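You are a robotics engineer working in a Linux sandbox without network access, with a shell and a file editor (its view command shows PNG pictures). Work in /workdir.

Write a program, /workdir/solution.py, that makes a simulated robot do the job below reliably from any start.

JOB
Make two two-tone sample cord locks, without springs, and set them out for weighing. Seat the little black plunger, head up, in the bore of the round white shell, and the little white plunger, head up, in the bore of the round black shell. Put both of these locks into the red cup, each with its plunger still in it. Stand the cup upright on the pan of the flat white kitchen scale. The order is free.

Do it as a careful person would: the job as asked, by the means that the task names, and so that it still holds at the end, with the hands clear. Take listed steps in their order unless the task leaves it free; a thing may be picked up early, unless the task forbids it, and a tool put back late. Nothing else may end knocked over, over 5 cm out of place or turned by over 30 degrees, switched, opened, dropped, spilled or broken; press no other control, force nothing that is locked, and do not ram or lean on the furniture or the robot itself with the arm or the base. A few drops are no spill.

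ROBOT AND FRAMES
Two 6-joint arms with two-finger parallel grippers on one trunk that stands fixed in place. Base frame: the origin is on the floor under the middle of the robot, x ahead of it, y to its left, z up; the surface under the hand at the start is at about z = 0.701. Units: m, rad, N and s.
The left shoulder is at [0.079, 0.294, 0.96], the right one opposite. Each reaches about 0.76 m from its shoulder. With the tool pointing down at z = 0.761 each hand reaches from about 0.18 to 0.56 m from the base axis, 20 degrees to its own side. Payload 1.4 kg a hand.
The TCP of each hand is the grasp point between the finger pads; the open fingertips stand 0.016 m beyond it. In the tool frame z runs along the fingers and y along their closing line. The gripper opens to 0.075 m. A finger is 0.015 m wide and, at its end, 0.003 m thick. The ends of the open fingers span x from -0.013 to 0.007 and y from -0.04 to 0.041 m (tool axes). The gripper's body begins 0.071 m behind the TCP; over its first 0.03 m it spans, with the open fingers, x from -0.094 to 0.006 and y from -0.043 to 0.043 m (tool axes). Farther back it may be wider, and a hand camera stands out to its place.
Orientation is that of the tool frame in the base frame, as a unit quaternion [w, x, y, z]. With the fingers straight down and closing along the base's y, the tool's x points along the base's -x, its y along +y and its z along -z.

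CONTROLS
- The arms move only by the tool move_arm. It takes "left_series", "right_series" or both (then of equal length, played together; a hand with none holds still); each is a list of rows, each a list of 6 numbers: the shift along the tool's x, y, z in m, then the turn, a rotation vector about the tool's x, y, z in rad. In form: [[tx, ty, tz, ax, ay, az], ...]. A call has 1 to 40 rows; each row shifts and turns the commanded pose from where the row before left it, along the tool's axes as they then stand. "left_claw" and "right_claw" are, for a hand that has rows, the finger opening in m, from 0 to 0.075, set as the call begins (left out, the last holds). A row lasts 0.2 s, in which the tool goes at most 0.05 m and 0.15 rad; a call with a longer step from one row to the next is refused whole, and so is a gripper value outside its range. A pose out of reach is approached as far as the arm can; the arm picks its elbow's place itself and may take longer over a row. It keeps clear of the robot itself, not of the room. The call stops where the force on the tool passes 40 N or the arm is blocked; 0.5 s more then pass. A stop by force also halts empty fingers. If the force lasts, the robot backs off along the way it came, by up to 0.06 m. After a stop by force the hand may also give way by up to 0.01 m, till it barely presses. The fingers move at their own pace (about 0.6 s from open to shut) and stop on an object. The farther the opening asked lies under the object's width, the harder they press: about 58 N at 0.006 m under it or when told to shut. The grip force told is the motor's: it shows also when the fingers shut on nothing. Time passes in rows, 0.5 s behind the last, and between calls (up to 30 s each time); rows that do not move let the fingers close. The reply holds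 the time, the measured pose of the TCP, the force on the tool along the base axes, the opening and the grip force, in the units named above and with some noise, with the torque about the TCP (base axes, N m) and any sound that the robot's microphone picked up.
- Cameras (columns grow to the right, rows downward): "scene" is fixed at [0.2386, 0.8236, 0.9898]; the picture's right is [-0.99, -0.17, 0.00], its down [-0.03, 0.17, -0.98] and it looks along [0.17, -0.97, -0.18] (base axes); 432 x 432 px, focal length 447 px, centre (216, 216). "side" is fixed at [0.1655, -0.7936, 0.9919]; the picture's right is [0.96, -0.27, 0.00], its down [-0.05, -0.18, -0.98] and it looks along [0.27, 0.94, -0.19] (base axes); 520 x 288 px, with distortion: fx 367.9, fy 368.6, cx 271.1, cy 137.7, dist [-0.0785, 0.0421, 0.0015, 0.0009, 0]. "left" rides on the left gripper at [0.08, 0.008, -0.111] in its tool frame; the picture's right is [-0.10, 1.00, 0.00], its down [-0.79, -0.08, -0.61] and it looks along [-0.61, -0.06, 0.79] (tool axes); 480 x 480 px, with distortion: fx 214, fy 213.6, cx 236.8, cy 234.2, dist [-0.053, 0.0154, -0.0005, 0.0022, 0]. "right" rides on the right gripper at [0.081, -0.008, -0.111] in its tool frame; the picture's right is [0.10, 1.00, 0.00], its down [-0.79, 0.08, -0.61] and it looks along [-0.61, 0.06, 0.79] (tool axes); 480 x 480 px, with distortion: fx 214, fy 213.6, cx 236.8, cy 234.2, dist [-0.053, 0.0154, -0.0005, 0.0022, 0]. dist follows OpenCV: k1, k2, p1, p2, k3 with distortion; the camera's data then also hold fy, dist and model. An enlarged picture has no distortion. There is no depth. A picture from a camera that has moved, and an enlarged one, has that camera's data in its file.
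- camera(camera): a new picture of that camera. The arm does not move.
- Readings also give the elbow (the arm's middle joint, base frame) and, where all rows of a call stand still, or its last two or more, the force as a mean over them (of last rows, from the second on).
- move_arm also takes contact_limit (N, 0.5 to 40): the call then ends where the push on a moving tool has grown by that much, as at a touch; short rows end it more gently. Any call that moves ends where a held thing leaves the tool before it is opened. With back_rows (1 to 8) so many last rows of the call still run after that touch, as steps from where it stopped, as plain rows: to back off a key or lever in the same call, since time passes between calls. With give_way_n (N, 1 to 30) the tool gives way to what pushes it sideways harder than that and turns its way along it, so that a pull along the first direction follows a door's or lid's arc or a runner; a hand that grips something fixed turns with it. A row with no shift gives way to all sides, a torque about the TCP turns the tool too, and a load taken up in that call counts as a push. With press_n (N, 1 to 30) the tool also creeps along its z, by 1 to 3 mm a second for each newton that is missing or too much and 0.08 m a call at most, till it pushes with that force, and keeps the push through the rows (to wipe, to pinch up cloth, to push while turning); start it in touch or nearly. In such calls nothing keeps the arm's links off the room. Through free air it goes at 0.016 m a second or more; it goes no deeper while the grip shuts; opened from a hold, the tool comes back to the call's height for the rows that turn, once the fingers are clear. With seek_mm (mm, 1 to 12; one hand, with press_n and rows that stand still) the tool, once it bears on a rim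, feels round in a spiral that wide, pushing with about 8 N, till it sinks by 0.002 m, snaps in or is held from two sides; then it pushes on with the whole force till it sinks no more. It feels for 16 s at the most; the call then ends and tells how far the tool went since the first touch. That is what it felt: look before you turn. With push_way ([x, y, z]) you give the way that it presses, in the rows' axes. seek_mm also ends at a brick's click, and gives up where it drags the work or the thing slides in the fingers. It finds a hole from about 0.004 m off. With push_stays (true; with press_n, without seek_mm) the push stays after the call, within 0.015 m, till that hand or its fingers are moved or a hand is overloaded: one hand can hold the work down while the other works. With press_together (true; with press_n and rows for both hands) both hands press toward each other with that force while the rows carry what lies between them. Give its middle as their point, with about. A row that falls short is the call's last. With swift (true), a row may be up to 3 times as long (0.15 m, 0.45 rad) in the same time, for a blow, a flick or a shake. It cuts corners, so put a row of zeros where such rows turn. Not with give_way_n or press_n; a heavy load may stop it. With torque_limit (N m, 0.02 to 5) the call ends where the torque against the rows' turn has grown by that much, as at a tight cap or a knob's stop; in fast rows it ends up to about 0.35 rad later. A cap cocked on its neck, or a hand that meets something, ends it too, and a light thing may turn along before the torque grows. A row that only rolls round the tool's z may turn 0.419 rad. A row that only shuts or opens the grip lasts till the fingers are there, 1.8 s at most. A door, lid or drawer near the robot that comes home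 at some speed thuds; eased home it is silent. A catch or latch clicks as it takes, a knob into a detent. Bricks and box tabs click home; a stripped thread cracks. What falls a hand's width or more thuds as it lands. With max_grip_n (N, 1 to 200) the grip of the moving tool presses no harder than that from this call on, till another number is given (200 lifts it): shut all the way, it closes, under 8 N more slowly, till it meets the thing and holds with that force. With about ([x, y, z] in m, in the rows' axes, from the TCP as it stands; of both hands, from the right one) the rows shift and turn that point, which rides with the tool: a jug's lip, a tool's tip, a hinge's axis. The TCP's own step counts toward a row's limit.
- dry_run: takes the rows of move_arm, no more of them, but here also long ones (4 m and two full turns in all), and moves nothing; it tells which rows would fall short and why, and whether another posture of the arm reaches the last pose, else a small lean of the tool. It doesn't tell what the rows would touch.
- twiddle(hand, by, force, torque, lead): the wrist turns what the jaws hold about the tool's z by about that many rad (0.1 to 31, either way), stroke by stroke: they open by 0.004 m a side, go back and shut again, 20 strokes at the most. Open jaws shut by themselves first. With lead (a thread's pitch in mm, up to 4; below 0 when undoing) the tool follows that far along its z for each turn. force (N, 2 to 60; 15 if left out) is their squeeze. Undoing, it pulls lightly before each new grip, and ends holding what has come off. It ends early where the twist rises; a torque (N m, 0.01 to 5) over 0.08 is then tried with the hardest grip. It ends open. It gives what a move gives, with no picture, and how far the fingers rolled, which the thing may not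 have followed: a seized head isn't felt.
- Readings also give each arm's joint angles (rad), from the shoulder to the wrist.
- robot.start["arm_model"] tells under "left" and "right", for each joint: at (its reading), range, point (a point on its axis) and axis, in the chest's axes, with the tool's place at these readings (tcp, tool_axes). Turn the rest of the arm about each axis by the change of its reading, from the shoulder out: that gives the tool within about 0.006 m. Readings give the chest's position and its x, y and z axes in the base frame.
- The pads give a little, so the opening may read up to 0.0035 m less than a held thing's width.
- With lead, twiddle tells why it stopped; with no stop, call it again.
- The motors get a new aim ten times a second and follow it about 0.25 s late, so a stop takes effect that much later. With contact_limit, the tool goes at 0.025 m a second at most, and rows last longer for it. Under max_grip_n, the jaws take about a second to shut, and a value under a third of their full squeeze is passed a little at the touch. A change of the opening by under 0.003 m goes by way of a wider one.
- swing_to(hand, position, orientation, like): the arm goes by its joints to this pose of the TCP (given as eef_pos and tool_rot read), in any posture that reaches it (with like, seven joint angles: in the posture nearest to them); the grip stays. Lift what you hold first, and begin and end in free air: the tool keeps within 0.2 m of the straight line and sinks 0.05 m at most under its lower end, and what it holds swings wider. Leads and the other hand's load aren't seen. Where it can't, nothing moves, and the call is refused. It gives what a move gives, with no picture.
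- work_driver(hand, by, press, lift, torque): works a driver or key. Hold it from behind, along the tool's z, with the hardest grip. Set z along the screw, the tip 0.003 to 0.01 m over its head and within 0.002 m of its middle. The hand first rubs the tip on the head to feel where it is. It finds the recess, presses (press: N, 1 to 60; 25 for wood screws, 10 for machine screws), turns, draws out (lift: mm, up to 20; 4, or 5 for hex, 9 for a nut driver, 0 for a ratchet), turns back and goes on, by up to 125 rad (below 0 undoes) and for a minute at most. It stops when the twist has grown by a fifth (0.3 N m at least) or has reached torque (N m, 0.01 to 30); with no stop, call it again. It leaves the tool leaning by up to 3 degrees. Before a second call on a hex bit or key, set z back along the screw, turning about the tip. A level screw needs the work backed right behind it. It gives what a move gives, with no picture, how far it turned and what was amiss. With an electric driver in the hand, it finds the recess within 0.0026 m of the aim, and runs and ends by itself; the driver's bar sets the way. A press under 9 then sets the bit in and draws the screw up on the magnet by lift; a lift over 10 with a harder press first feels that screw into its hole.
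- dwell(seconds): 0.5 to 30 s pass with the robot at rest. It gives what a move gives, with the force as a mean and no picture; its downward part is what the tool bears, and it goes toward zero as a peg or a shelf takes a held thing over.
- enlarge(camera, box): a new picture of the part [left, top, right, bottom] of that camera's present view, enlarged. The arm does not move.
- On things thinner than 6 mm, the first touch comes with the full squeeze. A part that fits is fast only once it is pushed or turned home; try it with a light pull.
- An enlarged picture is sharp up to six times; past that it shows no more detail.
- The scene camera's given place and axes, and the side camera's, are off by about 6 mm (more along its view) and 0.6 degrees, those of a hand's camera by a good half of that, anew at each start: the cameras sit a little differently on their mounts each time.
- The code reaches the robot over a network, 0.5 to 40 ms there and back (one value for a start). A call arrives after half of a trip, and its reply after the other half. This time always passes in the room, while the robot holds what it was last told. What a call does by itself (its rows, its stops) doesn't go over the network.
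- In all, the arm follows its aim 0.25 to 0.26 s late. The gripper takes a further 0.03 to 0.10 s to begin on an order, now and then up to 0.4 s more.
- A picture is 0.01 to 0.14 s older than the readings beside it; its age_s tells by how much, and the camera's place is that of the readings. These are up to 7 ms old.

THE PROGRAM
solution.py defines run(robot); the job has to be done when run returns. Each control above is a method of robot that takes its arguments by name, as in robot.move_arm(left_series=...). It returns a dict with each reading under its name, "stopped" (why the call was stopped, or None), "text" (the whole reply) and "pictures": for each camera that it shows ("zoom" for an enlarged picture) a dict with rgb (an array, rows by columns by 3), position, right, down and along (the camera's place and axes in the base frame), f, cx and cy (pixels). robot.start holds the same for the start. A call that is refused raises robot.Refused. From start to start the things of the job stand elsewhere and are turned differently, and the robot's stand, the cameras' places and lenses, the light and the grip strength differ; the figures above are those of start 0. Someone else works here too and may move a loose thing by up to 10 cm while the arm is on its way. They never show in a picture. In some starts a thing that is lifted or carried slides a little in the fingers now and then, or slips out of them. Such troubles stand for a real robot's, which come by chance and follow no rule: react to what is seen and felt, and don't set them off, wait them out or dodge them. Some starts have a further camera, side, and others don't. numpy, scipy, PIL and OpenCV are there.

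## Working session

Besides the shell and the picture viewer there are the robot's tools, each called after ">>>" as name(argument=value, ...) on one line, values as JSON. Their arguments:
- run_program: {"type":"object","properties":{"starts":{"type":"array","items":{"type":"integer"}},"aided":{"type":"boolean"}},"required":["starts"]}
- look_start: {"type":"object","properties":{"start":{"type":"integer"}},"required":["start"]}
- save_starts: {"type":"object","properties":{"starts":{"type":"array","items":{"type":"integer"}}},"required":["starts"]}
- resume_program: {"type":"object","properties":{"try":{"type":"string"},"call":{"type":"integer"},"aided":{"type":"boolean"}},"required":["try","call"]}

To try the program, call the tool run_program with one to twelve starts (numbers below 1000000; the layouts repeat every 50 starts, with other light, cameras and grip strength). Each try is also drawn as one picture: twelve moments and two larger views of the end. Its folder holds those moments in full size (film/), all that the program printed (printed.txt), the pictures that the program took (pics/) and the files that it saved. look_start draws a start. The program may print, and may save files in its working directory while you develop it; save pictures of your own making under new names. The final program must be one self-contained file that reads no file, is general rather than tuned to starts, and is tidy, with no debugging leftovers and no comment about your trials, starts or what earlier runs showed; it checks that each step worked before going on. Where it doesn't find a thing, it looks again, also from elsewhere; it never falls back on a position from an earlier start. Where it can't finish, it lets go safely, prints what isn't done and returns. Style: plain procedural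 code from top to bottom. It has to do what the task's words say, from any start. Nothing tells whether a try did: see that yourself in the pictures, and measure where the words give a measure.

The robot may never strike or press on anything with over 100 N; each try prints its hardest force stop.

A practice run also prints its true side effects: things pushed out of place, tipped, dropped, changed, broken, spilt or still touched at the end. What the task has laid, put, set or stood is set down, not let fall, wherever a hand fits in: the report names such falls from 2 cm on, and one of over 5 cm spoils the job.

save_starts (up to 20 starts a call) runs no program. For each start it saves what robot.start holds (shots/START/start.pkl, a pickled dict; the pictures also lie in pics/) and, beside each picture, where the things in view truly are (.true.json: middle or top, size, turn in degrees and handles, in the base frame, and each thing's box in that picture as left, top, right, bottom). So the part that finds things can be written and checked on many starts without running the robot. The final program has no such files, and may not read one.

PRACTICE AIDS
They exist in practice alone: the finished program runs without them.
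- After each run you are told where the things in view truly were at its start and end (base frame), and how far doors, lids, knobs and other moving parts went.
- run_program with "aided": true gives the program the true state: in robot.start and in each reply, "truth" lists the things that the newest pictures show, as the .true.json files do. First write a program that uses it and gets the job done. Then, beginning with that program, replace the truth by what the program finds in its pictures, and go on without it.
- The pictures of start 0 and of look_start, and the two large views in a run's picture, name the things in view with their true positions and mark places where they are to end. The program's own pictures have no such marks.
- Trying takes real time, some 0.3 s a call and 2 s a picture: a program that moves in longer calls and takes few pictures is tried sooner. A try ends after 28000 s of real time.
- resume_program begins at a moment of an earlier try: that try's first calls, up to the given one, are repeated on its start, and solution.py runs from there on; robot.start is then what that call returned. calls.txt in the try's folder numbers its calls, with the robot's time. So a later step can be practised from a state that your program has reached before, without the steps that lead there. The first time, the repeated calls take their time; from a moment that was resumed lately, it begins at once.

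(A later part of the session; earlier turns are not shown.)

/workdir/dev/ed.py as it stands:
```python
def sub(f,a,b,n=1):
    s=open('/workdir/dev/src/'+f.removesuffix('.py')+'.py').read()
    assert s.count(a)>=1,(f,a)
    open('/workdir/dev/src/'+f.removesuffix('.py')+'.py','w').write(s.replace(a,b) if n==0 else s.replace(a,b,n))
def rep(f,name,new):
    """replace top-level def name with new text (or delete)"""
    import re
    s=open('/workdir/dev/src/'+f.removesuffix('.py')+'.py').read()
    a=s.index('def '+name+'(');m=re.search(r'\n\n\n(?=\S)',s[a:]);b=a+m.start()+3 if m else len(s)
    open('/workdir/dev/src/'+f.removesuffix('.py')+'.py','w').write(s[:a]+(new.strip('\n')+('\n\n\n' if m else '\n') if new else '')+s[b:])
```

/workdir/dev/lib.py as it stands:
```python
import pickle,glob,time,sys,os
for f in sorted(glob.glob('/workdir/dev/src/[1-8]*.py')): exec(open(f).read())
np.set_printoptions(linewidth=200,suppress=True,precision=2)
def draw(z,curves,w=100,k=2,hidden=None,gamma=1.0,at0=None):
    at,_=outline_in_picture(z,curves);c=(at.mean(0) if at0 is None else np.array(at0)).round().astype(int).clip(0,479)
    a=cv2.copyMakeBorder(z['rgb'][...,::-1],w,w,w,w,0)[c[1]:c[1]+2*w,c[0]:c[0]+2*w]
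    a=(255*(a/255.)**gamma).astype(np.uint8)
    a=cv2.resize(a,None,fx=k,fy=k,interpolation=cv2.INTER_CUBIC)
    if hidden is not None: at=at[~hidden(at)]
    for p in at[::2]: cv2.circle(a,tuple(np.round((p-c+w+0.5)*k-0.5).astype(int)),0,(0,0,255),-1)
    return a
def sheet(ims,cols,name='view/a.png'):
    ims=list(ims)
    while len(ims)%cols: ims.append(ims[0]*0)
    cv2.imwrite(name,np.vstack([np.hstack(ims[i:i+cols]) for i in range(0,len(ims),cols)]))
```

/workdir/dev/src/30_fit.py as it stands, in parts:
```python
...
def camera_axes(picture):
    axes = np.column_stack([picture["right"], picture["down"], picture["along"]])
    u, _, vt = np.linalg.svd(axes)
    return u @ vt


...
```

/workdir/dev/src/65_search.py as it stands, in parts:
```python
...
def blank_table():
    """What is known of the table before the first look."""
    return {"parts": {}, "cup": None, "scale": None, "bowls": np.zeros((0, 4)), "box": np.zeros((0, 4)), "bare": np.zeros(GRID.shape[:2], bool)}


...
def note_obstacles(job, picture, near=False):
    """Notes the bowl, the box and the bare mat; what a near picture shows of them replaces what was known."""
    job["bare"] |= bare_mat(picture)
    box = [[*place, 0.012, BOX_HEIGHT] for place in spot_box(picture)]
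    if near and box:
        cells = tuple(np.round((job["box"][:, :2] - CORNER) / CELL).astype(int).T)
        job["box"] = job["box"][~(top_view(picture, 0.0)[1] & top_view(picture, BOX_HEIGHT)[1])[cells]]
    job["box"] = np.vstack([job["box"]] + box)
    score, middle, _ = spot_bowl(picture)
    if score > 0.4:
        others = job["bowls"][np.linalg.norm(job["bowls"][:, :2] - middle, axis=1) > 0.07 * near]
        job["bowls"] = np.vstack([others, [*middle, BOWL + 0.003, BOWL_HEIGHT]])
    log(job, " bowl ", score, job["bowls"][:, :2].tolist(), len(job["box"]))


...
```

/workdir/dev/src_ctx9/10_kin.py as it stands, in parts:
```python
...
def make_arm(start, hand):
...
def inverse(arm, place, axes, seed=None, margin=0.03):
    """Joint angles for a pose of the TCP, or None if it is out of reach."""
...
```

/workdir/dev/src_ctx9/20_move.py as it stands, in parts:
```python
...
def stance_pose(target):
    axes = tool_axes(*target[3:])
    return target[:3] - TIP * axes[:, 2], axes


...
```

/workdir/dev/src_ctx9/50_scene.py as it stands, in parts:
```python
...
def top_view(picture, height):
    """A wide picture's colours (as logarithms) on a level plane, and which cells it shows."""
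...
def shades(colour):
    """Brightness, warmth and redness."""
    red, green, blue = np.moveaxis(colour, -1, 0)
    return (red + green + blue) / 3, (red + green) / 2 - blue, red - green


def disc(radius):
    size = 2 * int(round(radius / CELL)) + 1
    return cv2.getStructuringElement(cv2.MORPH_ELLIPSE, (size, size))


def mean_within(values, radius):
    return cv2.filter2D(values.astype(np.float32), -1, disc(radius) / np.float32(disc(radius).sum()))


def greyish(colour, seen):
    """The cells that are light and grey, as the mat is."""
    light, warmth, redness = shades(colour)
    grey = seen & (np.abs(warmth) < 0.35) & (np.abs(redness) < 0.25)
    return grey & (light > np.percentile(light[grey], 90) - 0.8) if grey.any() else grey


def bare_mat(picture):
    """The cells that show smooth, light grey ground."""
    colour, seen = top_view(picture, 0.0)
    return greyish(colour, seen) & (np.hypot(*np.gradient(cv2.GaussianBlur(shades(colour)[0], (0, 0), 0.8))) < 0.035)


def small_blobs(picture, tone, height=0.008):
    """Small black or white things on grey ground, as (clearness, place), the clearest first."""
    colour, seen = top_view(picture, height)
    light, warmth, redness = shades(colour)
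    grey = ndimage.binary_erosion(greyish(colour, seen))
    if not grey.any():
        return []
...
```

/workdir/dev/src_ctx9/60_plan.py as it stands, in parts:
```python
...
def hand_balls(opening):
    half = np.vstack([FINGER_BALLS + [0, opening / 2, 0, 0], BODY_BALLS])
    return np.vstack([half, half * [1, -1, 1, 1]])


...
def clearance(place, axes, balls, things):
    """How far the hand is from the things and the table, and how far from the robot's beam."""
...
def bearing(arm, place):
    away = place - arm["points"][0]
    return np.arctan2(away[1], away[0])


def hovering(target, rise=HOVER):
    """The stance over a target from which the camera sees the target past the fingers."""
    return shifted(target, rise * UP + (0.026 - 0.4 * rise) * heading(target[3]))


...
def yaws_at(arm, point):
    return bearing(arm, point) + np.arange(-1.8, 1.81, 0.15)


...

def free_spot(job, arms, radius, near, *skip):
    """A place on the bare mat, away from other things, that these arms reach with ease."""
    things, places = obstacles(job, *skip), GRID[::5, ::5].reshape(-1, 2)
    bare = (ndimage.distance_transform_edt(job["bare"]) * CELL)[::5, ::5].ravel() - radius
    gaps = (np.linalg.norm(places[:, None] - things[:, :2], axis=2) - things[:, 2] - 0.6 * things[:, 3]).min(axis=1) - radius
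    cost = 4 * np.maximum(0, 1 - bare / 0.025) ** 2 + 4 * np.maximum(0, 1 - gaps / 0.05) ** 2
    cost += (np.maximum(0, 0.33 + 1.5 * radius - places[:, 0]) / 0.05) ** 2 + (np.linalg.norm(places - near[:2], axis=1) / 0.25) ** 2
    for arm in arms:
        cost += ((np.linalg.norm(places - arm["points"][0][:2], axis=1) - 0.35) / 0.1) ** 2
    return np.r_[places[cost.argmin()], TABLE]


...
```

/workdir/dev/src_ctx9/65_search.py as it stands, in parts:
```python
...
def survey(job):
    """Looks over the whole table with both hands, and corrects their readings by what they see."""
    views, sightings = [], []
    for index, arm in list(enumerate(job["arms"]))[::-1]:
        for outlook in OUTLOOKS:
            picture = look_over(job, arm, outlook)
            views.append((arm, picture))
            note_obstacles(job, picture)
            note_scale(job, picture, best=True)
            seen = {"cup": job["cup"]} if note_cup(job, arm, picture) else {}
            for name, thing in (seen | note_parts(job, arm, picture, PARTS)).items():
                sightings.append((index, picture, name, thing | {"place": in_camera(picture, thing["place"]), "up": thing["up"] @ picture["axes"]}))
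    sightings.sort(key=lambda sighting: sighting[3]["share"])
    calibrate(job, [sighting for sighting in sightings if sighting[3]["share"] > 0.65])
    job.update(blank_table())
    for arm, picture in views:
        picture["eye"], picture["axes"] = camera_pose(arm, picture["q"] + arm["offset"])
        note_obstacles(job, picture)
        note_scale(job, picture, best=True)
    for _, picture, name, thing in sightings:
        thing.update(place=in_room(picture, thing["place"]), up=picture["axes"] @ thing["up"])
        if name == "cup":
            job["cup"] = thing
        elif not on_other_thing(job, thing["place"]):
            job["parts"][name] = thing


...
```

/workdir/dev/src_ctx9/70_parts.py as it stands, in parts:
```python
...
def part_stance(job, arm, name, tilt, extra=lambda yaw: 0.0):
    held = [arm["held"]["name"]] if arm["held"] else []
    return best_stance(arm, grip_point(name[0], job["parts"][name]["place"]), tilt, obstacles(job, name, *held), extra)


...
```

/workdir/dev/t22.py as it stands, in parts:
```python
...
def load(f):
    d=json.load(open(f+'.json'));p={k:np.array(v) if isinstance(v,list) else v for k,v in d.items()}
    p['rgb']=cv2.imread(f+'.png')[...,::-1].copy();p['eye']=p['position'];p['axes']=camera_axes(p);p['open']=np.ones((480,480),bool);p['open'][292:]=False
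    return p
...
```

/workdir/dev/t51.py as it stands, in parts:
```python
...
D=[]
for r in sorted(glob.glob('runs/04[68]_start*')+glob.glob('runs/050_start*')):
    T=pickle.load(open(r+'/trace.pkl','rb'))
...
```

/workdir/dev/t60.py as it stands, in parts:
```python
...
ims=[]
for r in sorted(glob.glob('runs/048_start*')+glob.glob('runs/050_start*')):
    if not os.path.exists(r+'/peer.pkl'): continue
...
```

View /workdir/view/a.png

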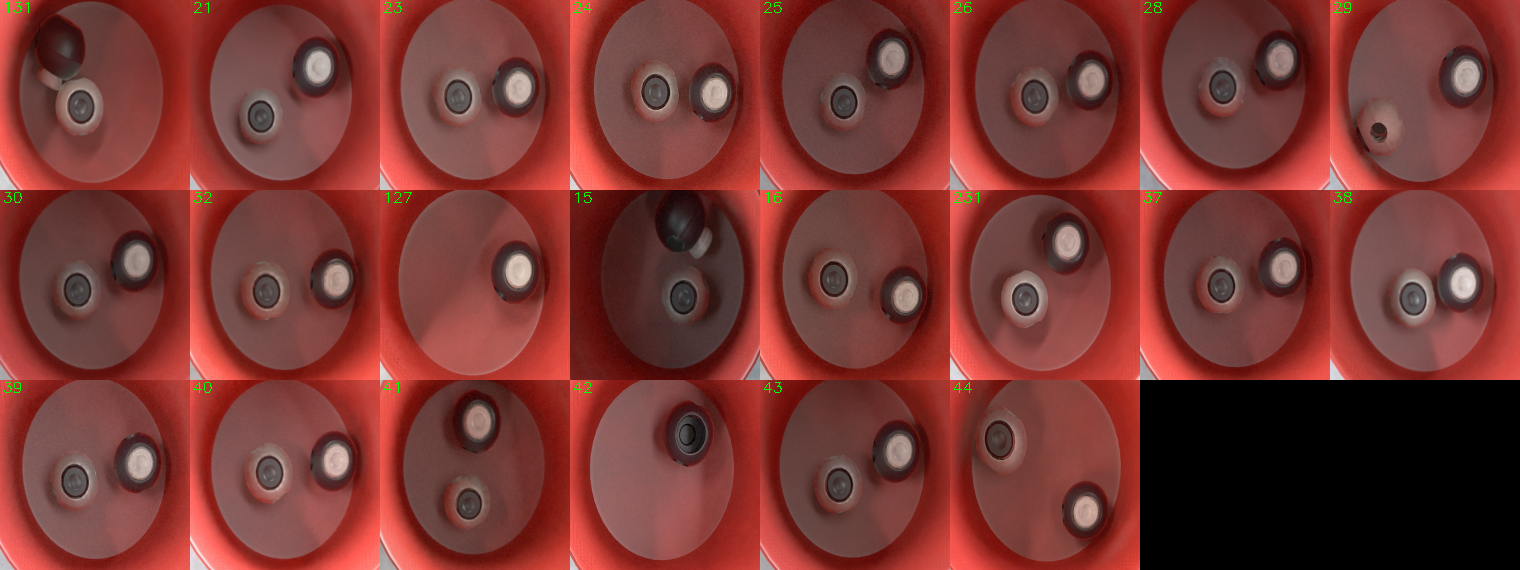

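```bash
cd /workdir; cat runs/050_start127/pics/003_zoom.json | head -c 700; cat > dev/t61.py <<'E'
exec(open('/workdir/dev/lib.py').read())
import json
def wides(r,n=4):
    out=[]
    for f in sorted(glob.glob(r+'/pics/*_zoom.json')):
        j=json.load(open(f))
        if j['f']>260: continue
        p={k:np.array(v) if isinstance(v,list) else v for k,v in j.items()};p['rgb']=cv2.imread(f[:-5]+'.png')[...,::-1]
        p['eye']=p['position'];p['axes']=camera_axes(p);p['open']=np.ones((480,480),bool);p['open'][230:]=False;out.append(p)
        if len(out)==n: break
    return out
def show(p,mask):
    c,s=top_view(p,0.0);im=(np.exp(c)*s[...,None]).clip(0,255).astype(np.uint8)[...,::-1].copy();im[mask]=im[mask]//2+np.uint8([0,110,0])
    return cv2.resize(im[:300][::-1,::-1],None,fx=0.75,fy=0.75)
if __name__=='__main__':
    ims=[]
    for r in ('runs/050_start127','runs/050_start231','runs/050_start42'):
        for p in wides(r): ims.append(show(p,bare_mat(p)))
    sheet(ims,4)
E
python3 dev/t61.py
```

```text
{"position": [0.2498, -0.1455, 1.0387], "right": [-0.0992, 0.9951, 0.0], "down": [0.786, 0.0783, 0.6133], "along": [0.6103, 0.0608, -0.7899], "f": 204.2, "cx": 238.6, "cy": 233.4, "age_s": 0.035}
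```

View /workdir/view/a.png

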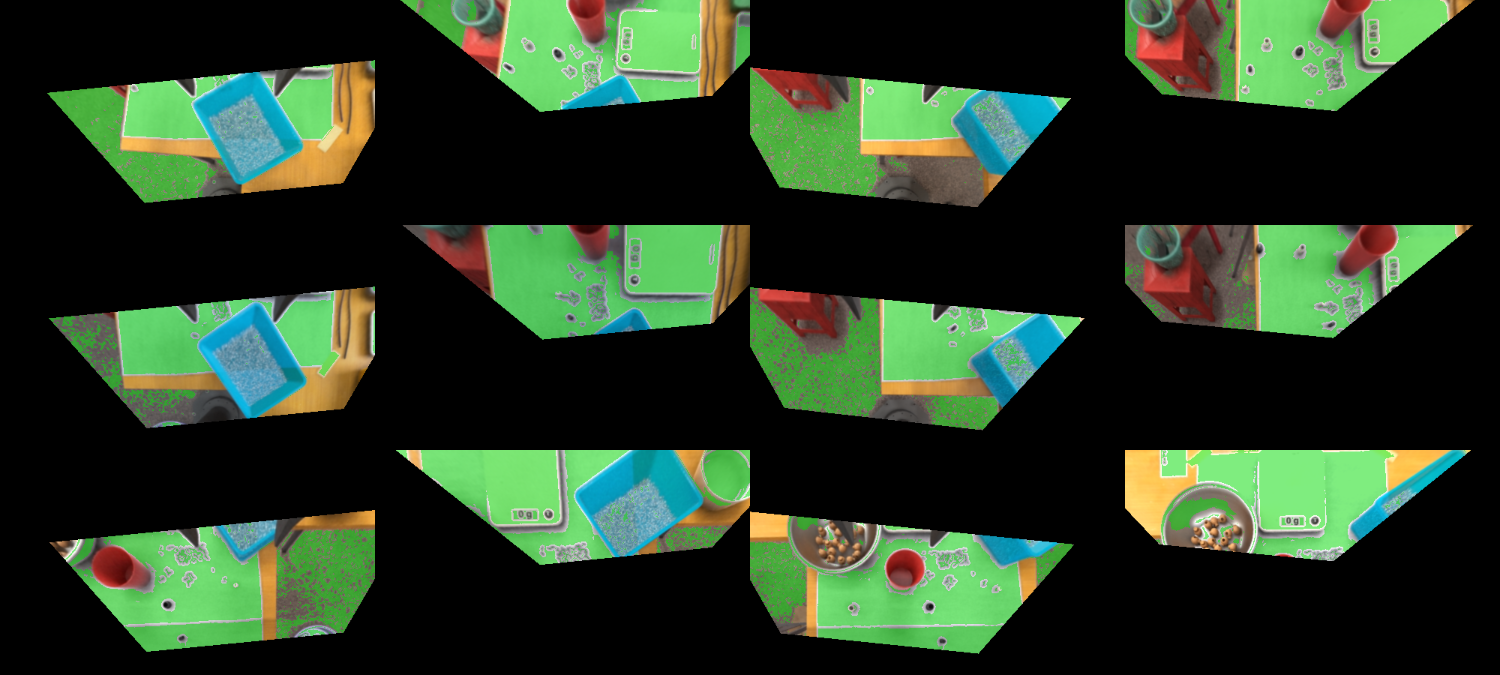

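```bash
cd /workdir; cat > dev/t62.py <<'E'
__name__='x'
exec(open('/workdir/dev/t61.py').read())
L=pickle.load(open('dev/layouts.pkl','rb'));print(type(L),L[0] if not isinstance(L,dict) else list(L.items())[0])
E
python3 dev/t62.py | cut -c1-900
```

```text
<class 'dict'> (0, [{'name': 'cord lock plunger', 'centre': [0.312, -0.017, 0.709], 'size': [0.01, 0.01, 0.015], 'yaw': -18.0, 'tilt': 0, 'foot_top_z': [0.701, 0.716], 'box': [99, 120, 109, 129]}, {'name': 'shell bore', 'top': [0.344, 0.056, 0.702], 'size': [0.006, 0.006], 'yaw': -69.0}, {'name': 'cord lock plunger', 'centre': [0.287, -0.134, 0.709], 'size': [0.01, 0.01, 0.015], 'yaw': 135.0, 'tilt': 0, 'foot_top_z': [0.701, 0.716], 'box': [21, 114, 34, 123]}, {'name': 'shell bore', 'top': [0.244, 0.106, 0.702], 'size': [0.006, 0.006], 'yaw': -97.0}, {'name': 'cord lock shell', 'centre': [0.244, 0.106, 0.709], 'size': [0.019, 0.019, 0.016], 'yaw': -97.0, 'tilt': 0, 'foot_top_z': [0.701, 0.717], 'box': [158, 48, 174, 67]}, {'name': 'red cup for rejects', 'centre': [0.46, 0.14, 0.734], 'size': [0.082, 0.08, 0.065], 'yaw': -90.0, 'tilt': 0, 'foot_top_z': [0.701, 0.767], 'box': [191, 180, 23
```

```bash
cd /workdir; cat > /tmp/e2.py <<'E'
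exec(open('/workdir/dev/ed.py').read())
rep('50_scene','bare_mat','''def ground_cells(picture):
    """The cells that show smooth, light grey ground, and those that show the table's wood."""
    colour, seen = top_view(picture, 0.0)
    light, warmth, redness = shades(colour)
    smooth = np.hypot(*np.gradient(cv2.GaussianBlur(light, (0, 0), 0.8))) < 0.035
    return greyish(colour, seen) & smooth, seen & (warmth > 0.35) & (redness < warmth)
''')
sub('65_search','''"bare": np.zeros(GRID.shape[:2], bool)}''','''
            "bare": np.zeros(GRID.shape[:2], bool), "wood": np.zeros(GRID.shape[:2], bool)}''')
sub('65_search','''"box": np.zeros((0, 4)), \n''','''"box": np.zeros((0, 4)),\n''')
sub('65_search','''    job["bare"] |= bare_mat(picture)
''','''    bare, wood = ground_cells(picture)
    job.update(bare=job["bare"] | bare, wood=job["wood"] | wood)
''')
sub('65_search','Notes the bowl, the box and the bare mat;','Notes the bowl, the box and the ground;')
sub('60_plan','''def free_spot(job, arms, radius, near, *skip):''','''def bare_mat(job):
    """The cells of bare ground that lie within the table's wooden rim, with the parts and the cup; the floor is grey too."""
    within = lambda places, radius: np.any([np.linalg.norm(GRID - place[:2], axis=2) < radius for place in places], axis=0)
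    grey = cv2.morphologyEx(np.uint8(job["bare"]), cv2.MORPH_CLOSE, disc(0.006)) > 0
    labels, count = ndimage.label(grey & ~ndimage.binary_dilation(job["wood"], iterations=3) & ~within(job["bowls"], BOWL + 0.04))
    near = within([thing["place"] for thing in [*job["parts"].values(), job["cup"]] if thing], 0.07)
    return job["bare"] & (labels == 1 + np.argmax(ndimage.sum(near, labels, np.arange(1, count + 2))))


def free_spot(job, arms, radius, near, *skip):''')
sub('60_plan','''    bare = (ndimage.distance_transform_edt(job["bare"]) * CELL)[::5, ::5].ravel() - radius
''','''    mat = bare_mat(job)
    bare = (ndimage.distance_transform_edt(mat) * CELL)[::5, ::5].ravel() - radius
    off_table = ndimage.distance_transform_edt(ndimage.binary_fill_holes(mat))[::5, ::5].ravel() * CELL < radius + 0.015
''')
sub('60_plan','''    cost = 4 * np.maximum(0, 1 - bare / 0.025) ** 2''','''    cost = 100 * off_table + 4 * np.maximum(0, 1 - bare / 0.025) ** 2''')
E
python3 /tmp/e2.py; cat > dev/t62.py <<'E'
__name__='x'
exec(open('/workdir/dev/t61.py').read())
def log(*a): pass
L=pickle.load(open('dev/layouts.pkl','rb'));ims=[]
S=pickle.load(open(glob.glob('shots/*/start.pkl')[0],'rb'));arms=[make_arm(S,h) for h in HANDS]
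runs=sorted(glob.glob('runs/04[68]_start*')+glob.glob('runs/050_start*'))
for r in runs:
    job=blank_table();T=L[int(r.split('start')[1])%50]
    for k,t in enumerate(T):
        if t['name'] in('cord lock plunger','cord lock shell'): job['parts'][k]={'place':np.array(t['centre'])}
        if 'red cup' in t['name']: job['cup']={'place':np.array(t['centre'])}
    W=wides(r);acc=0;n=0
    for p in W:
        p['open'][230:290,:100]=True;p['open'][230:290,380:]=True
        note_obstacles(job,p);c,s=top_view(p,0.0);acc=acc+np.exp(c)*s[...,None];n=n+s
    im=(acc/np.maximum(n,1)[...,None]).clip(0,255).astype(np.uint8)[...,::-1].copy();m=bare_mat(job);im[m]=im[m]//2+np.uint8([0,110,0])
    for A,rad,col in((arms[:1],BALL,(255,0,0)),(arms[1:],BALL,(0,0,255)),(arms,CUP,(255,0,255))):
        s=free_spot(job,A,rad,job['parts'][list(job['parts'])[-1]]['place']);c=((s[:2]-CORNER)/CELL).astype(int);cv2.circle(im,(int(c[1]),int(c[0])),int(rad/CELL),col,2)
    im=cv2.resize(im[:300][::-1,::-1],None,fx=0.6,fy=0.6,interpolation=cv2.INTER_AREA);cv2.putText(im,r[14:],(2,12),0,0.5,(255,255,255),1);ims.append(im)
sheet(ims,5)
E
time python3 dev/t62.py
```

```text
real	4m3.157s
user	2m59.423s
sys	0m56.549s
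```

View /workdir/view/a.png

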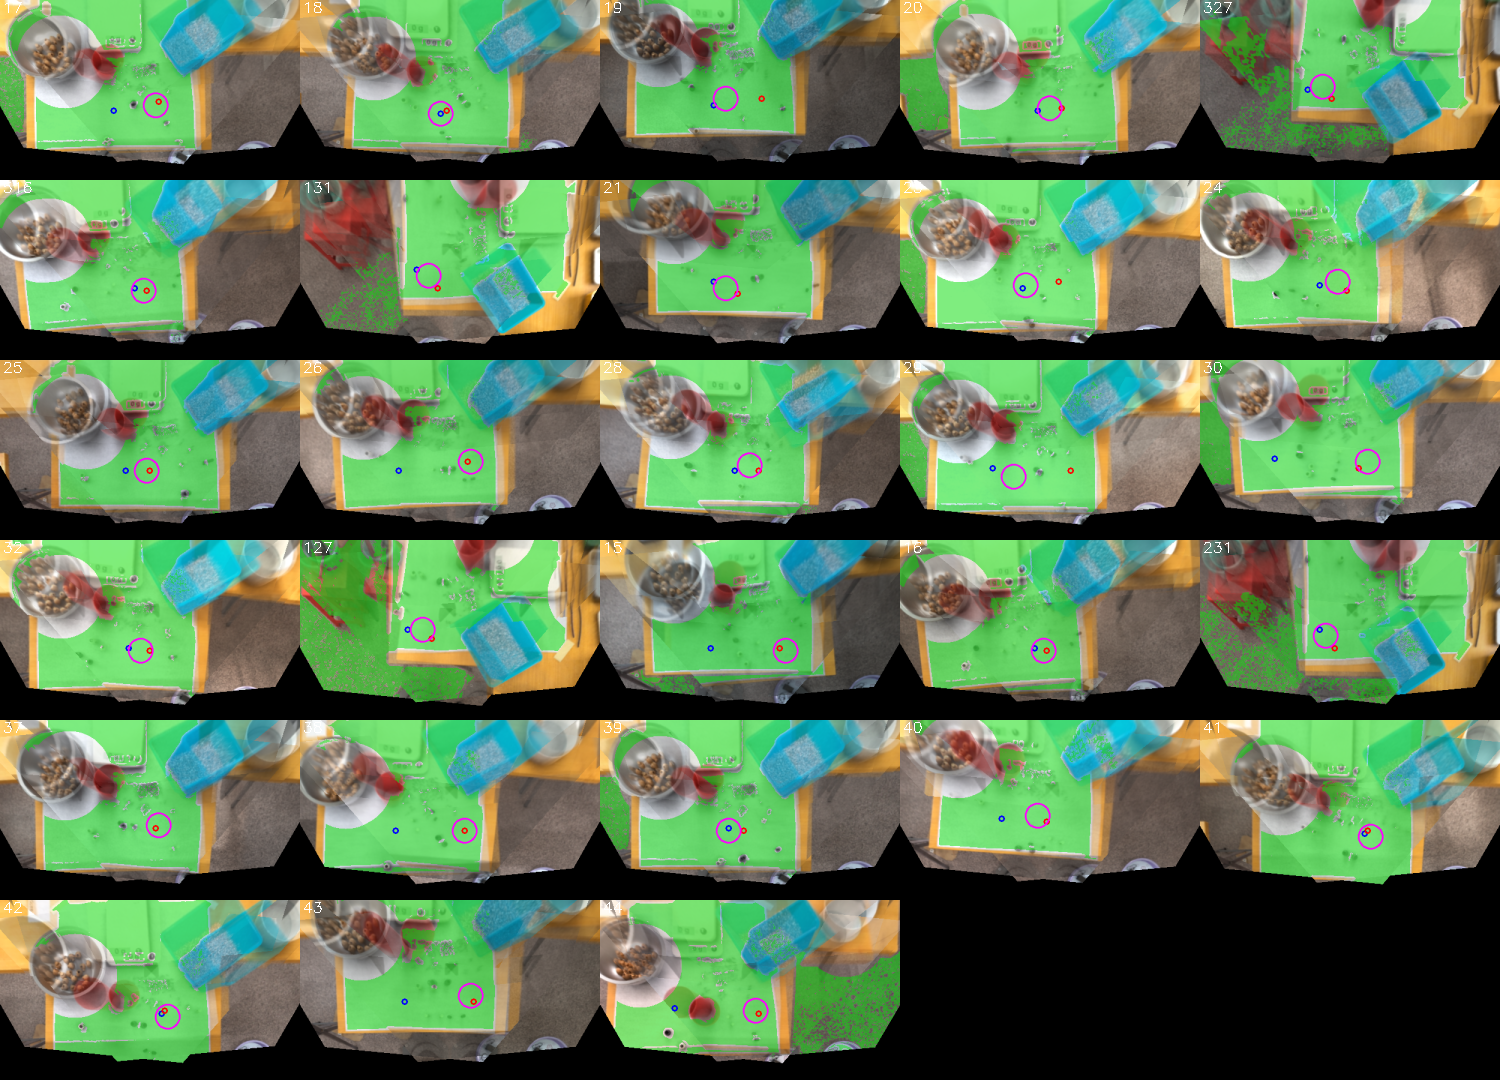

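```bash
cd /workdir; cat > dev/t63.py <<'E'
__name__='x'
exec(open('/workdir/dev/t61.py').read())
L=pickle.load(open('dev/layouts.pkl','rb'));ims=[]
runs=sorted(glob.glob('runs/04[68]_start*')+glob.glob('runs/050_start*'))
X,Y=GRID[...,0],GRID[...,1]
for r in runs:
    n=int(r.split('start')[1])%50;T=L[n];sc=[t for t in T if 'pan' in t['name']][0]['top']
    if n in(27,31): floor=(Y>sc[1]+0.52)&(X<sc[0]-0.18);mat=(Y<sc[1]+0.4)&(Y>sc[1]+0.27)&(X>sc[0]-0.22)&(X<sc[0]+0.05)
    else: floor=((Y<sc[1]-0.43)|(Y>sc[1]+0.33))&(X<sc[0]-0.3)&(X>0.2);mat=(Y>sc[1]-0.27)&(Y<sc[1]+0.15)&(X<sc[0]-0.3)&(X>sc[0]-0.42)
    o=r[14:]+':'
    for p in wides(r)[::2]:
        c,s=top_view(p,0.0);l,w,d=shades(c);g=greyish(c,s);b=g&(l>np.percentile(l[g],80));ref=[np.median(v[b]) for v in(l,w,d)]
        tex=mean_within(np.abs(l-cv2.GaussianBlur(l,(0,0),2)),0.01);w,d=mean_within(w,0.006),mean_within(d,0.006)
        for nm,m,q in(('m',mat,(10,90,90,80)),('f',floor,(90,10,10,10))):
            m=m&g
            if m.sum()>300: o+=' %s[%4d %3d %3d t%2d]'%(nm,*[100*np.percentile(v[m]-k,qq) for v,k,qq in zip((l,w,d,10*tex),ref+[0],q)])
            else: o+=' '*20
    print(o)
E
time python3 dev/t63.py
```

```text
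17: m[  -7   0   0 t 7] f[ -38 -10   3 t25] m[  -7   0   0 t 9] f[ -51  10   8 t27]
18: m[ -12   0   0 t11] f[ -68  13  10 t27] m[ -10   0   0 t 8] f[ -54  12   9 t25]
19: m[ -20   0   0 t14] f[ -44 -19  -6 t27] m[ -23   0   0 t15] f[ -73  11   8 t23]
20: m[  -9   0   0 t 6] f[ -52  -9   4 t24] m[  -8   0   0 t 7] f[ -54  11   9 t20]
327: m[ -18   0   0 t 6] f[ -77  10   8 t 9] m[  -9   0   0 t 9] f[ -69  11   9 t22]
516: m[ -10   0   0 t10] f[ -18 -20  -6 t31] m[ -13   0   0 t11]                    
131: m[ -24   0   0 t 9]                     m[ -15   0   0 t 9] f[ -69  14  11 t20]
21: m[  -6   0   0 t 4] f[ -71  13  10 t23] m[  -8   0   0 t 5]                    
23: m[  -9   0   0 t10] f[ -67  13  10 t30] m[  -5   0   0 t 6] f[ -50  10   8 t20]
24: m[ -15   1   1 t14] f[ -29  -7   3 t22] m[ -14   4   3 t13]                    
25: m[ -12   0   0 t10] f[ -63  -2   7 t29] m[  -9   0   0 t10] f[ -56  13  11 t26]
26: m[ -11   0   0 t11] f[ -26 -13  -5 t28] m[ -11   0   0 t 8] f[ -34  13  10 t16]
28: m[ -17   0   0 t14]                     m[ -16   0   0 t 9] f[ -51   7   7 t16]
29: m[  -8   1   1 t 8] f[ -52  18  13 t22] m[  -8   0   1 t 8] f[ -48   9   9 t21]
30: m[  -7   0   0 t 6] f[ -53 -14   3 t24] m[  -9   0   0 t 6] f[ -52   8   8 t17]
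32: m[  -9   1   2 t11] f[ -57  13  15 t31] m[ -13   0   0 t10] f[ -71  15  11 t20]
127: m[  -6   0   0 t 5] f[ -49  12   9 t11] m[  -9   0   0 t 5] f[ -49  11   8 t24]
15: m[ -21   0   0 t 9] f[ -41 -17  -7 t25] m[ -17   0   0 t10] f[ -38  10   8 t17]
16: m[ -16   0   0 t10] f[ -42  -8   4 t26] m[ -16   0   0 t13]                    
231: m[ -23   0   0 t12] f[ -73  13  11 t17] m[ -13   0   0 t 8] f[ -64  12  10 t24]
37: m[ -14   0   0 t12] f[ -72  15  12 t25] m[ -13   0   0 t11] f[ -59  13   9 t17]
38: m[  -5   0   0 t 9] f[ -71  13  10 t22] m[ -15   0   0 t 5]                    
39: m[  -8   0   0 t 8] f[ -34 -10   1 t30] m[  -8   0   0 t 8] f[ -54  11   9 t25]
40: m[ -10   0   0 t 7]                     m[ -15   0   0 t 8] f[ -62  13  10 t18]
41: m[ -19   0   0 t12] f[ -63  15  12 t25] m[ -19   0   0 t11]                    
42: m[ -31   0   0 t16] f[ -60  12  10 t29] m[ -29   0   1 t14] f[ -66  14  10 t25]
43: m[ -12   0   0 t 9] f[ -36 -12   0 t26] m[ -12   0   0 t 8] f[ -54   8   8 t23]
44: m[ -18   0   1 t16] f[ -60  12   9 t26] m[ -18   1   2 t11]                    
real	0m6.671s
user	0m6.066s
sys	0m0.646s
```

```bash
cd /workdir; for f in 50_scene 60_plan 65_search; do cp dev/src_ctx9/$f.py dev/src/; done; sed -i 's/sighting\[3\]\["share"\] > 0.65/sighting[3]["share"] > 0.62/' dev/src/65_search.py; cat > /tmp/e2.py <<'E'
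exec(open('/workdir/dev/ed.py').read())
rep('50_scene','bare_mat','''def bare_mat(picture):
    """The cells that show the bare mat. The floor beside the table is grey too, but browner and grainier."""
    colour, seen = top_view(picture, 0.0)
    light, _, redness = shades(colour)
    grey = greyish(colour, seen)
    if not grey.any():
        return grey
    tint = np.median(redness[grey & (light >= np.percentile(light[grey], 80))])
    smooth = np.hypot(*np.gradient(cv2.GaussianBlur(light, (0, 0), 0.8))) < 0.035
    grain = cv2.medianBlur(np.uint8(1000 * np.minimum(np.abs(light - cv2.GaussianBlur(light, (0, 0), 2)), 0.2)), 11) / 1000
    return ndimage.binary_opening(grey & smooth & (grain < 0.016) & (np.abs(cv2.medianBlur(redness, 5) - tint) < 0.045), iterations=2)
''')
sub('60_plan','''    bare = (ndimage.distance_transform_edt(job["bare"]) * CELL)[::5, ::5].ravel() - radius
''','''    mat = cv2.morphologyEx(np.uint8(job["bare"]), cv2.MORPH_CLOSE, disc(0.02))
    bare, inside = ((ndimage.distance_transform_edt(cells) * CELL)[::5, ::5].ravel() - radius for cells in (job["bare"], mat))
''')
sub('60_plan','''    cost = 4 * np.maximum(0, 1 - bare / 0.025) ** 2''','''    cost = 100 * (inside < 0.02) + 4 * np.maximum(0, 1 - bare / 0.025) ** 2''')
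E
python3 /tmp/e2.py; sed -i "s/note_obstacles(job,p);/job['bare']|=bare_mat(p);/; s/m=bare_mat(job)/m=job['bare']/" dev/t62.py; time python3 dev/t62.py
```

```text
real	0m19.999s
user	0m18.965s
sys	0m1.873s
```

View /workdir/view/a.png

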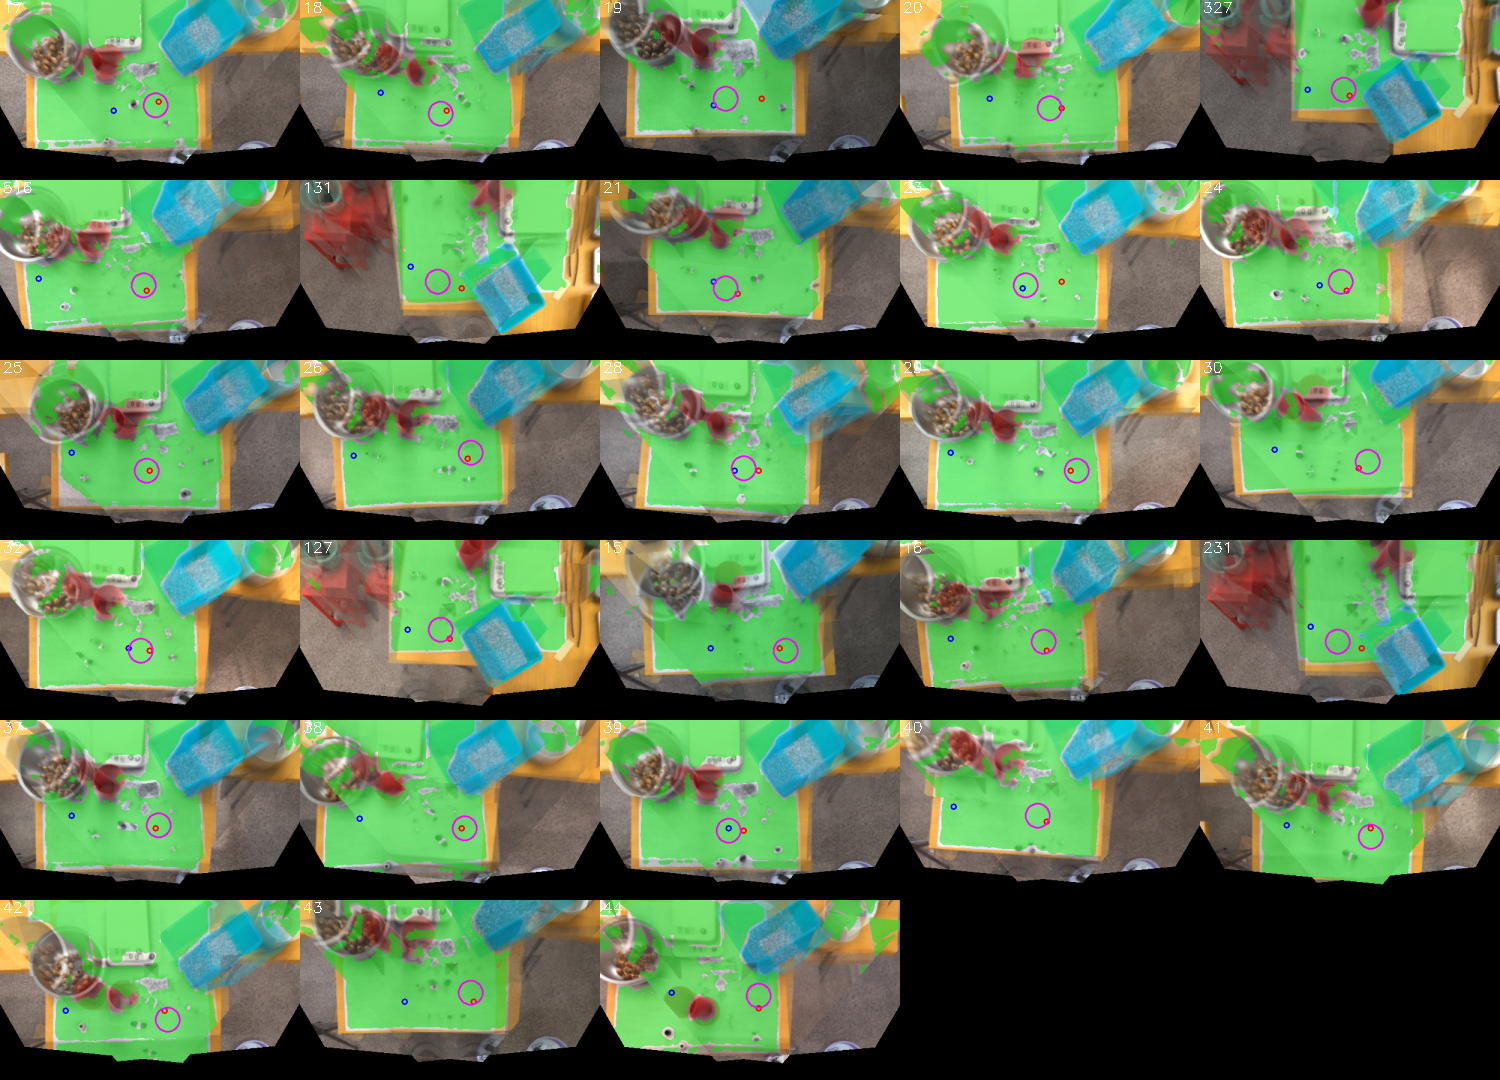

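```bash
cd /workdir; cat > dev/t64.py <<'E'
exec(open('/workdir/dev/lib.py').read())
def log(*a): pass
L=pickle.load(open('dev/layouts.pkl','rb'))
S=pickle.load(open(glob.glob('shots/*/start.pkl')[0],'rb'))
def job_of(n):
    job=blank_table();job['arms']=[make_arm(S,h) for h in HANDS];T=L[n];k=0
    for t in T:
        if t['name'] in('cord lock plunger','cord lock shell'): job['parts'][(t['name'].split()[-1],k)]={'place':np.array(t['centre'])};k+=1
        if 'red cup' in t['name']: job['cup']={'place':np.array(t['centre'])}
    return job
if __name__=='__main__':
  for n in L:
    job=job_of(n)
    for name,p in job['parts'].items():
        if p['place'][0]<0.24:
            print(n,name[0],p['place'][:2],*['%s: %s'%(a['hand'][0],' '.join('%.1f'%part_stance(job,a,name,t)[0] for t in(-0.3,0,0.2,0.3,0.5,0.7))) for a in job['arms']])
E
time python3 dev/t64.py
```

```text
7 shell [0.22 0.2 ] l: 1.1 1.6 2.3 2.5 2.5 2.5 r: inf inf 5.5 3.3 1.8 1.7
9 plunger [ 0.24 -0.06] l: 1.7 0.1 0.1 0.1 0.1 0.2 r: 0.0 0.1 0.1 0.2 0.3 0.4
11 shell [0.23 0.15] l: 0.1 0.3 0.7 0.9 1.1 1.2 r: 3.3 5.1 1.2 0.7 0.6 0.4
13 shell [0.22 0.21] l: 0.5 1.4 2.1 2.3 2.6 2.3 r: inf inf inf 3.7 1.7 1.4
17 plunger [ 0.22 -0.1 ] l: 3.9 1.3 1.0 1.1 1.1 1.0 r: 1.1 0.6 1.1 1.3 1.4 1.5
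17 shell [0.24 0.14] l: 0.0 0.1 0.3 0.5 0.7 0.8 r: 2.3 3.2 0.5 0.2 0.2 0.1
20 shell [0.23 0.15] l: 0.1 0.4 0.9 1.1 1.3 1.3 r: 3.5 4.6 1.2 0.8 0.8 0.7
22 plunger [ 0.23 -0.12] l: 3.5 1.6 0.5 0.5 0.5 0.4 r: 1.1 0.4 0.6 0.7 0.9 1.1
22 shell [ 0.24 -0.04] l: 1.5 0.1 0.1 0.1 0.1 0.1 r: 0.0 0.1 0.1 0.2 0.2 0.7
22 shell [0.19 0.05] l: inf inf inf inf inf inf r: inf inf inf inf inf inf
23 shell [0.22 0.06] l: 0.4 0.8 1.2 1.2 1.3 1.5 r: 3.1 0.8 1.1 1.1 1.0 1.0
28 plunger [ 0.21 -0.17] l: inf inf 3.9 3.3 3.1 3.2 r: 1.3 2.4 3.4 3.9 3.9 3.8
29 plunger [ 0.22 -0.05] l: 2.2 0.9 1.2 1.2 1.2 1.1 r: 0.3 0.9 1.3 1.3 1.3 1.4
34 shell [0.24 0.1 ] l: 0.0 0.1 0.2 0.2 0.4 0.6 r: 1.7 0.8 0.1 0.1 0.1 0.1
36 plunger [ 0.23 -0.12] l: 3.8 1.7 0.7 0.8 0.8 0.6 r: 0.6 0.5 0.8 0.9 1.1 1.3
38 shell [0.23 0.21] l: 0.1 0.5 0.8 1.1 1.3 1.1 r: 6.7 inf inf 2.6 0.6 0.3
39 shell [0.23 0.1 ] l: 0.9 0.1 0.4 0.5 0.6 0.7 r: 2.8 0.8 0.3 0.3 0.3 0.2
42 plunger [ 0.2 -0. ] l: 3.2 inf inf inf inf inf r: 3.1 inf inf inf inf inf
44 shell [0.24 0.2 ] l: 2.4 1.9 1.5 1.2 1.3 1.7 r: inf inf 5.0 2.2 1.0 1.5
45 plunger [ 0.23 -0.06] l: 3.1 0.7 0.9 0.9 0.8 0.8 r: 0.1 0.6 0.9 1.0 1.1 1.3
real	0m17.493s
user	0m17.526s
sys	0m0.124s
```

```bash
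cd /workdir; cat > dev/t65.py <<'E'
__name__='x'
exec(open('/workdir/dev/t64.py').read())
job=job_of(22)
for P in ([0.19,0.05,0.708],[0.2,0,0.708]):
  for a in job['arms']:
    print(P,a['hand'],'bearing',round(bearing(a,np.array(P)),2),a['range'].round(2).tolist() if P[0]==0.19 else '')
    for t in(-0.6,-0.45,-0.3,0,0.3,0.5,0.7,0.85):
        o='%5.2f '%t
        for y in yaws_at(a,np.array(P))[::2]:
            tg=np.r_[P,y,t,0];pl,ax=stance_pose(tg);room,beam=clearance(pl,ax,hand_balls(OPENING),np.zeros((0,4)))
            q=inverse(a,pl,ax,margin=0.08);h=q is not None and inverse(a,*stance_pose(hovering(tg,HIGH)),q) is not None
            o+='%4d%s'%(1000*beam,'r' if room<0.004 else 'K' if q is None else 'H' if not h else ' ')
        print(o)
E
python3 dev/t65.py; python3 - <<'E'
import pickle,numpy as np
k=pickle.load(open('/workdir/dev/keep.pkl','rb'));print(type(k),len(k));print(str(k[:3])[:600] if isinstance(k,list) else str(k)[:600])
E
grep -ln keep.pkl dev/*.py
```

```text
[0.19, 0.05, 0.708] left bearing -1.09 [[-2.58, 3.02], [-1.54, 2.06], [0.03, 3.05], [-1.54, 1.54], [0.03, 3.11], [-2.06, 2.06]]
-0.60  -48  -48  -48  -48  -29   -6    7   15   18   20   20   19   16 
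-0.45  -48  -48  -48  -48  -27   -7    4    0   -1   -2   -2   -2    0 
-0.30  -48  -48  -48  -45  -24   -9   -8  -11  -11  -11  -11  -11  -11 
 0.00  -45  -41  -35  -28  -19  -12  -16  -16  -16  -16  -16  -16  -16 
 0.30  -15  -15  -15  -15  -15  -18  -23  -27  -30  -31  -31  -30  -28 
 0.50  -13K -15  -15  -15  -15  -24  -37  -48  -48  -48  -48  -48  -48K
 0.70   -6K -13  -13  -13  -13  -29  -48  -48  -48  -48  -48  -48  -48K
 0.85    9K   0K  -6  -11  -13  -32  -48  -48  -48  -48  -48  -48K -48K
[0.19, 0.05, 0.708] right bearing 1.21 [[-2.58, 3.02], [-1.54, 2.06], [0.03, 3.05], [-1.54, 1.54], [0.03, 3.11], [-2.06, 2.06]]
-0.60   18   19   20   19   17K  13K   1K -11K -42K -48  -48  -48  -48 
-0.45   -1   -2   -2   -2   -1    1H   0K -12H -38  -48  -48  -48  -48 
-0.30  -11  -11  -11  -11  -11  -11   -4  -12  -33  -48  -48  -48  -48 
 0.00  -16  -16  -16  -16  -16  -16  -16  -14  -23  -31  -38  -43  -45 
 0.30  -29  -31  -31  -31  -29  -25  -21  -16  -15  -15  -15  -15  -15 
 0.50  -48  -48  -48  -48  -48  -44  -32  -18  -15  -15  -15  -15  -13 
 0.70  -48K -48  -48  -48  -48  -48  -41  -20  -13  -13  -13  -10   -2K
 0.85  -48K -48  -48  -48  -48  -48  -48  -21  -13  -10   -4    3   13K
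[0.2, 0, 0.708] left bearing -1.13 
-0.60  -48  -48  -48  -48  -23    1K  15K  24K  28   29   30   28   27 
-0.45  -48  -48  -48  -47  -21    0   12    9    6    5    5    5    7 
-0.30  -48  -48  -48  -38  -17    0    2   -7  -11  -11  -11  -11  -11 
 0.00  -35  -32  -26  -19  -15   -3  -16  -16  -16  -16  -16  -16  -16 
 0.30  -15  -15  -15  -15  -12   -8  -16  -16  -19  -21  -21  -20  -18 
 0.50  -13K -13  -13  -13   -9  -12  -25  -36  -45  -48  -48  -48  -42K
 0.70    5K  -2   -6   -8   -6  -16  -37  -48  -48  -48  -48  -48  -48K
 0.85   20K  11    3   -1   -3  -18  -45  -48  -48  -48  -48  -48  -48K
[0.2, 0, 0.708] right bearing 1.13 
-0.60   27   28   30   29   28   24K  15K   1K -23  -48  -48  -48  -48 
-0.45    7    5    5    5    6    9   12    0  -21  -47  -48  -48  -48 
-0.30  -11  -11  -11  -11  -11   -7    2    0  -17  -38  -48  -48  -48 
 0.00  -16  -16  -16  -16  -16  -16  -16   -3  -15  -19  -26  -32  -35 
 0.30  -18  -20  -21  -21  -19  -16  -16   -8  -12  -15  -15  -15  -15 
 0.50  -42K -48  -48  -48  -45  -36  -25  -12   -9  -13  -13  -13  -13K
 0.70  -48K -48  -48  -48  -48  -48  -37  -16   -6   -8   -6   -2    5K
 0.85  -48K -48  -48  -48  -48  -48  -45  -18   -3   -1    3   11   20K
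<class 'list'> 252
[(np.float64(0.0), np.float64(0.725), 0.3, -0.3, 0.22299999999999998, True, "the arm would meet the robot's body"), (np.float64(0.0), np.float64(0.725), 0.3, 0.0, 0.266, True, "the arm would meet the robot's body"), (np.float64(0.0), np.float64(0.725), 0.3, 0.2, 0.288, True, "the arm would meet the robot's body")]
dev/t12.py
dev/t7.py
dev/t8.py
```

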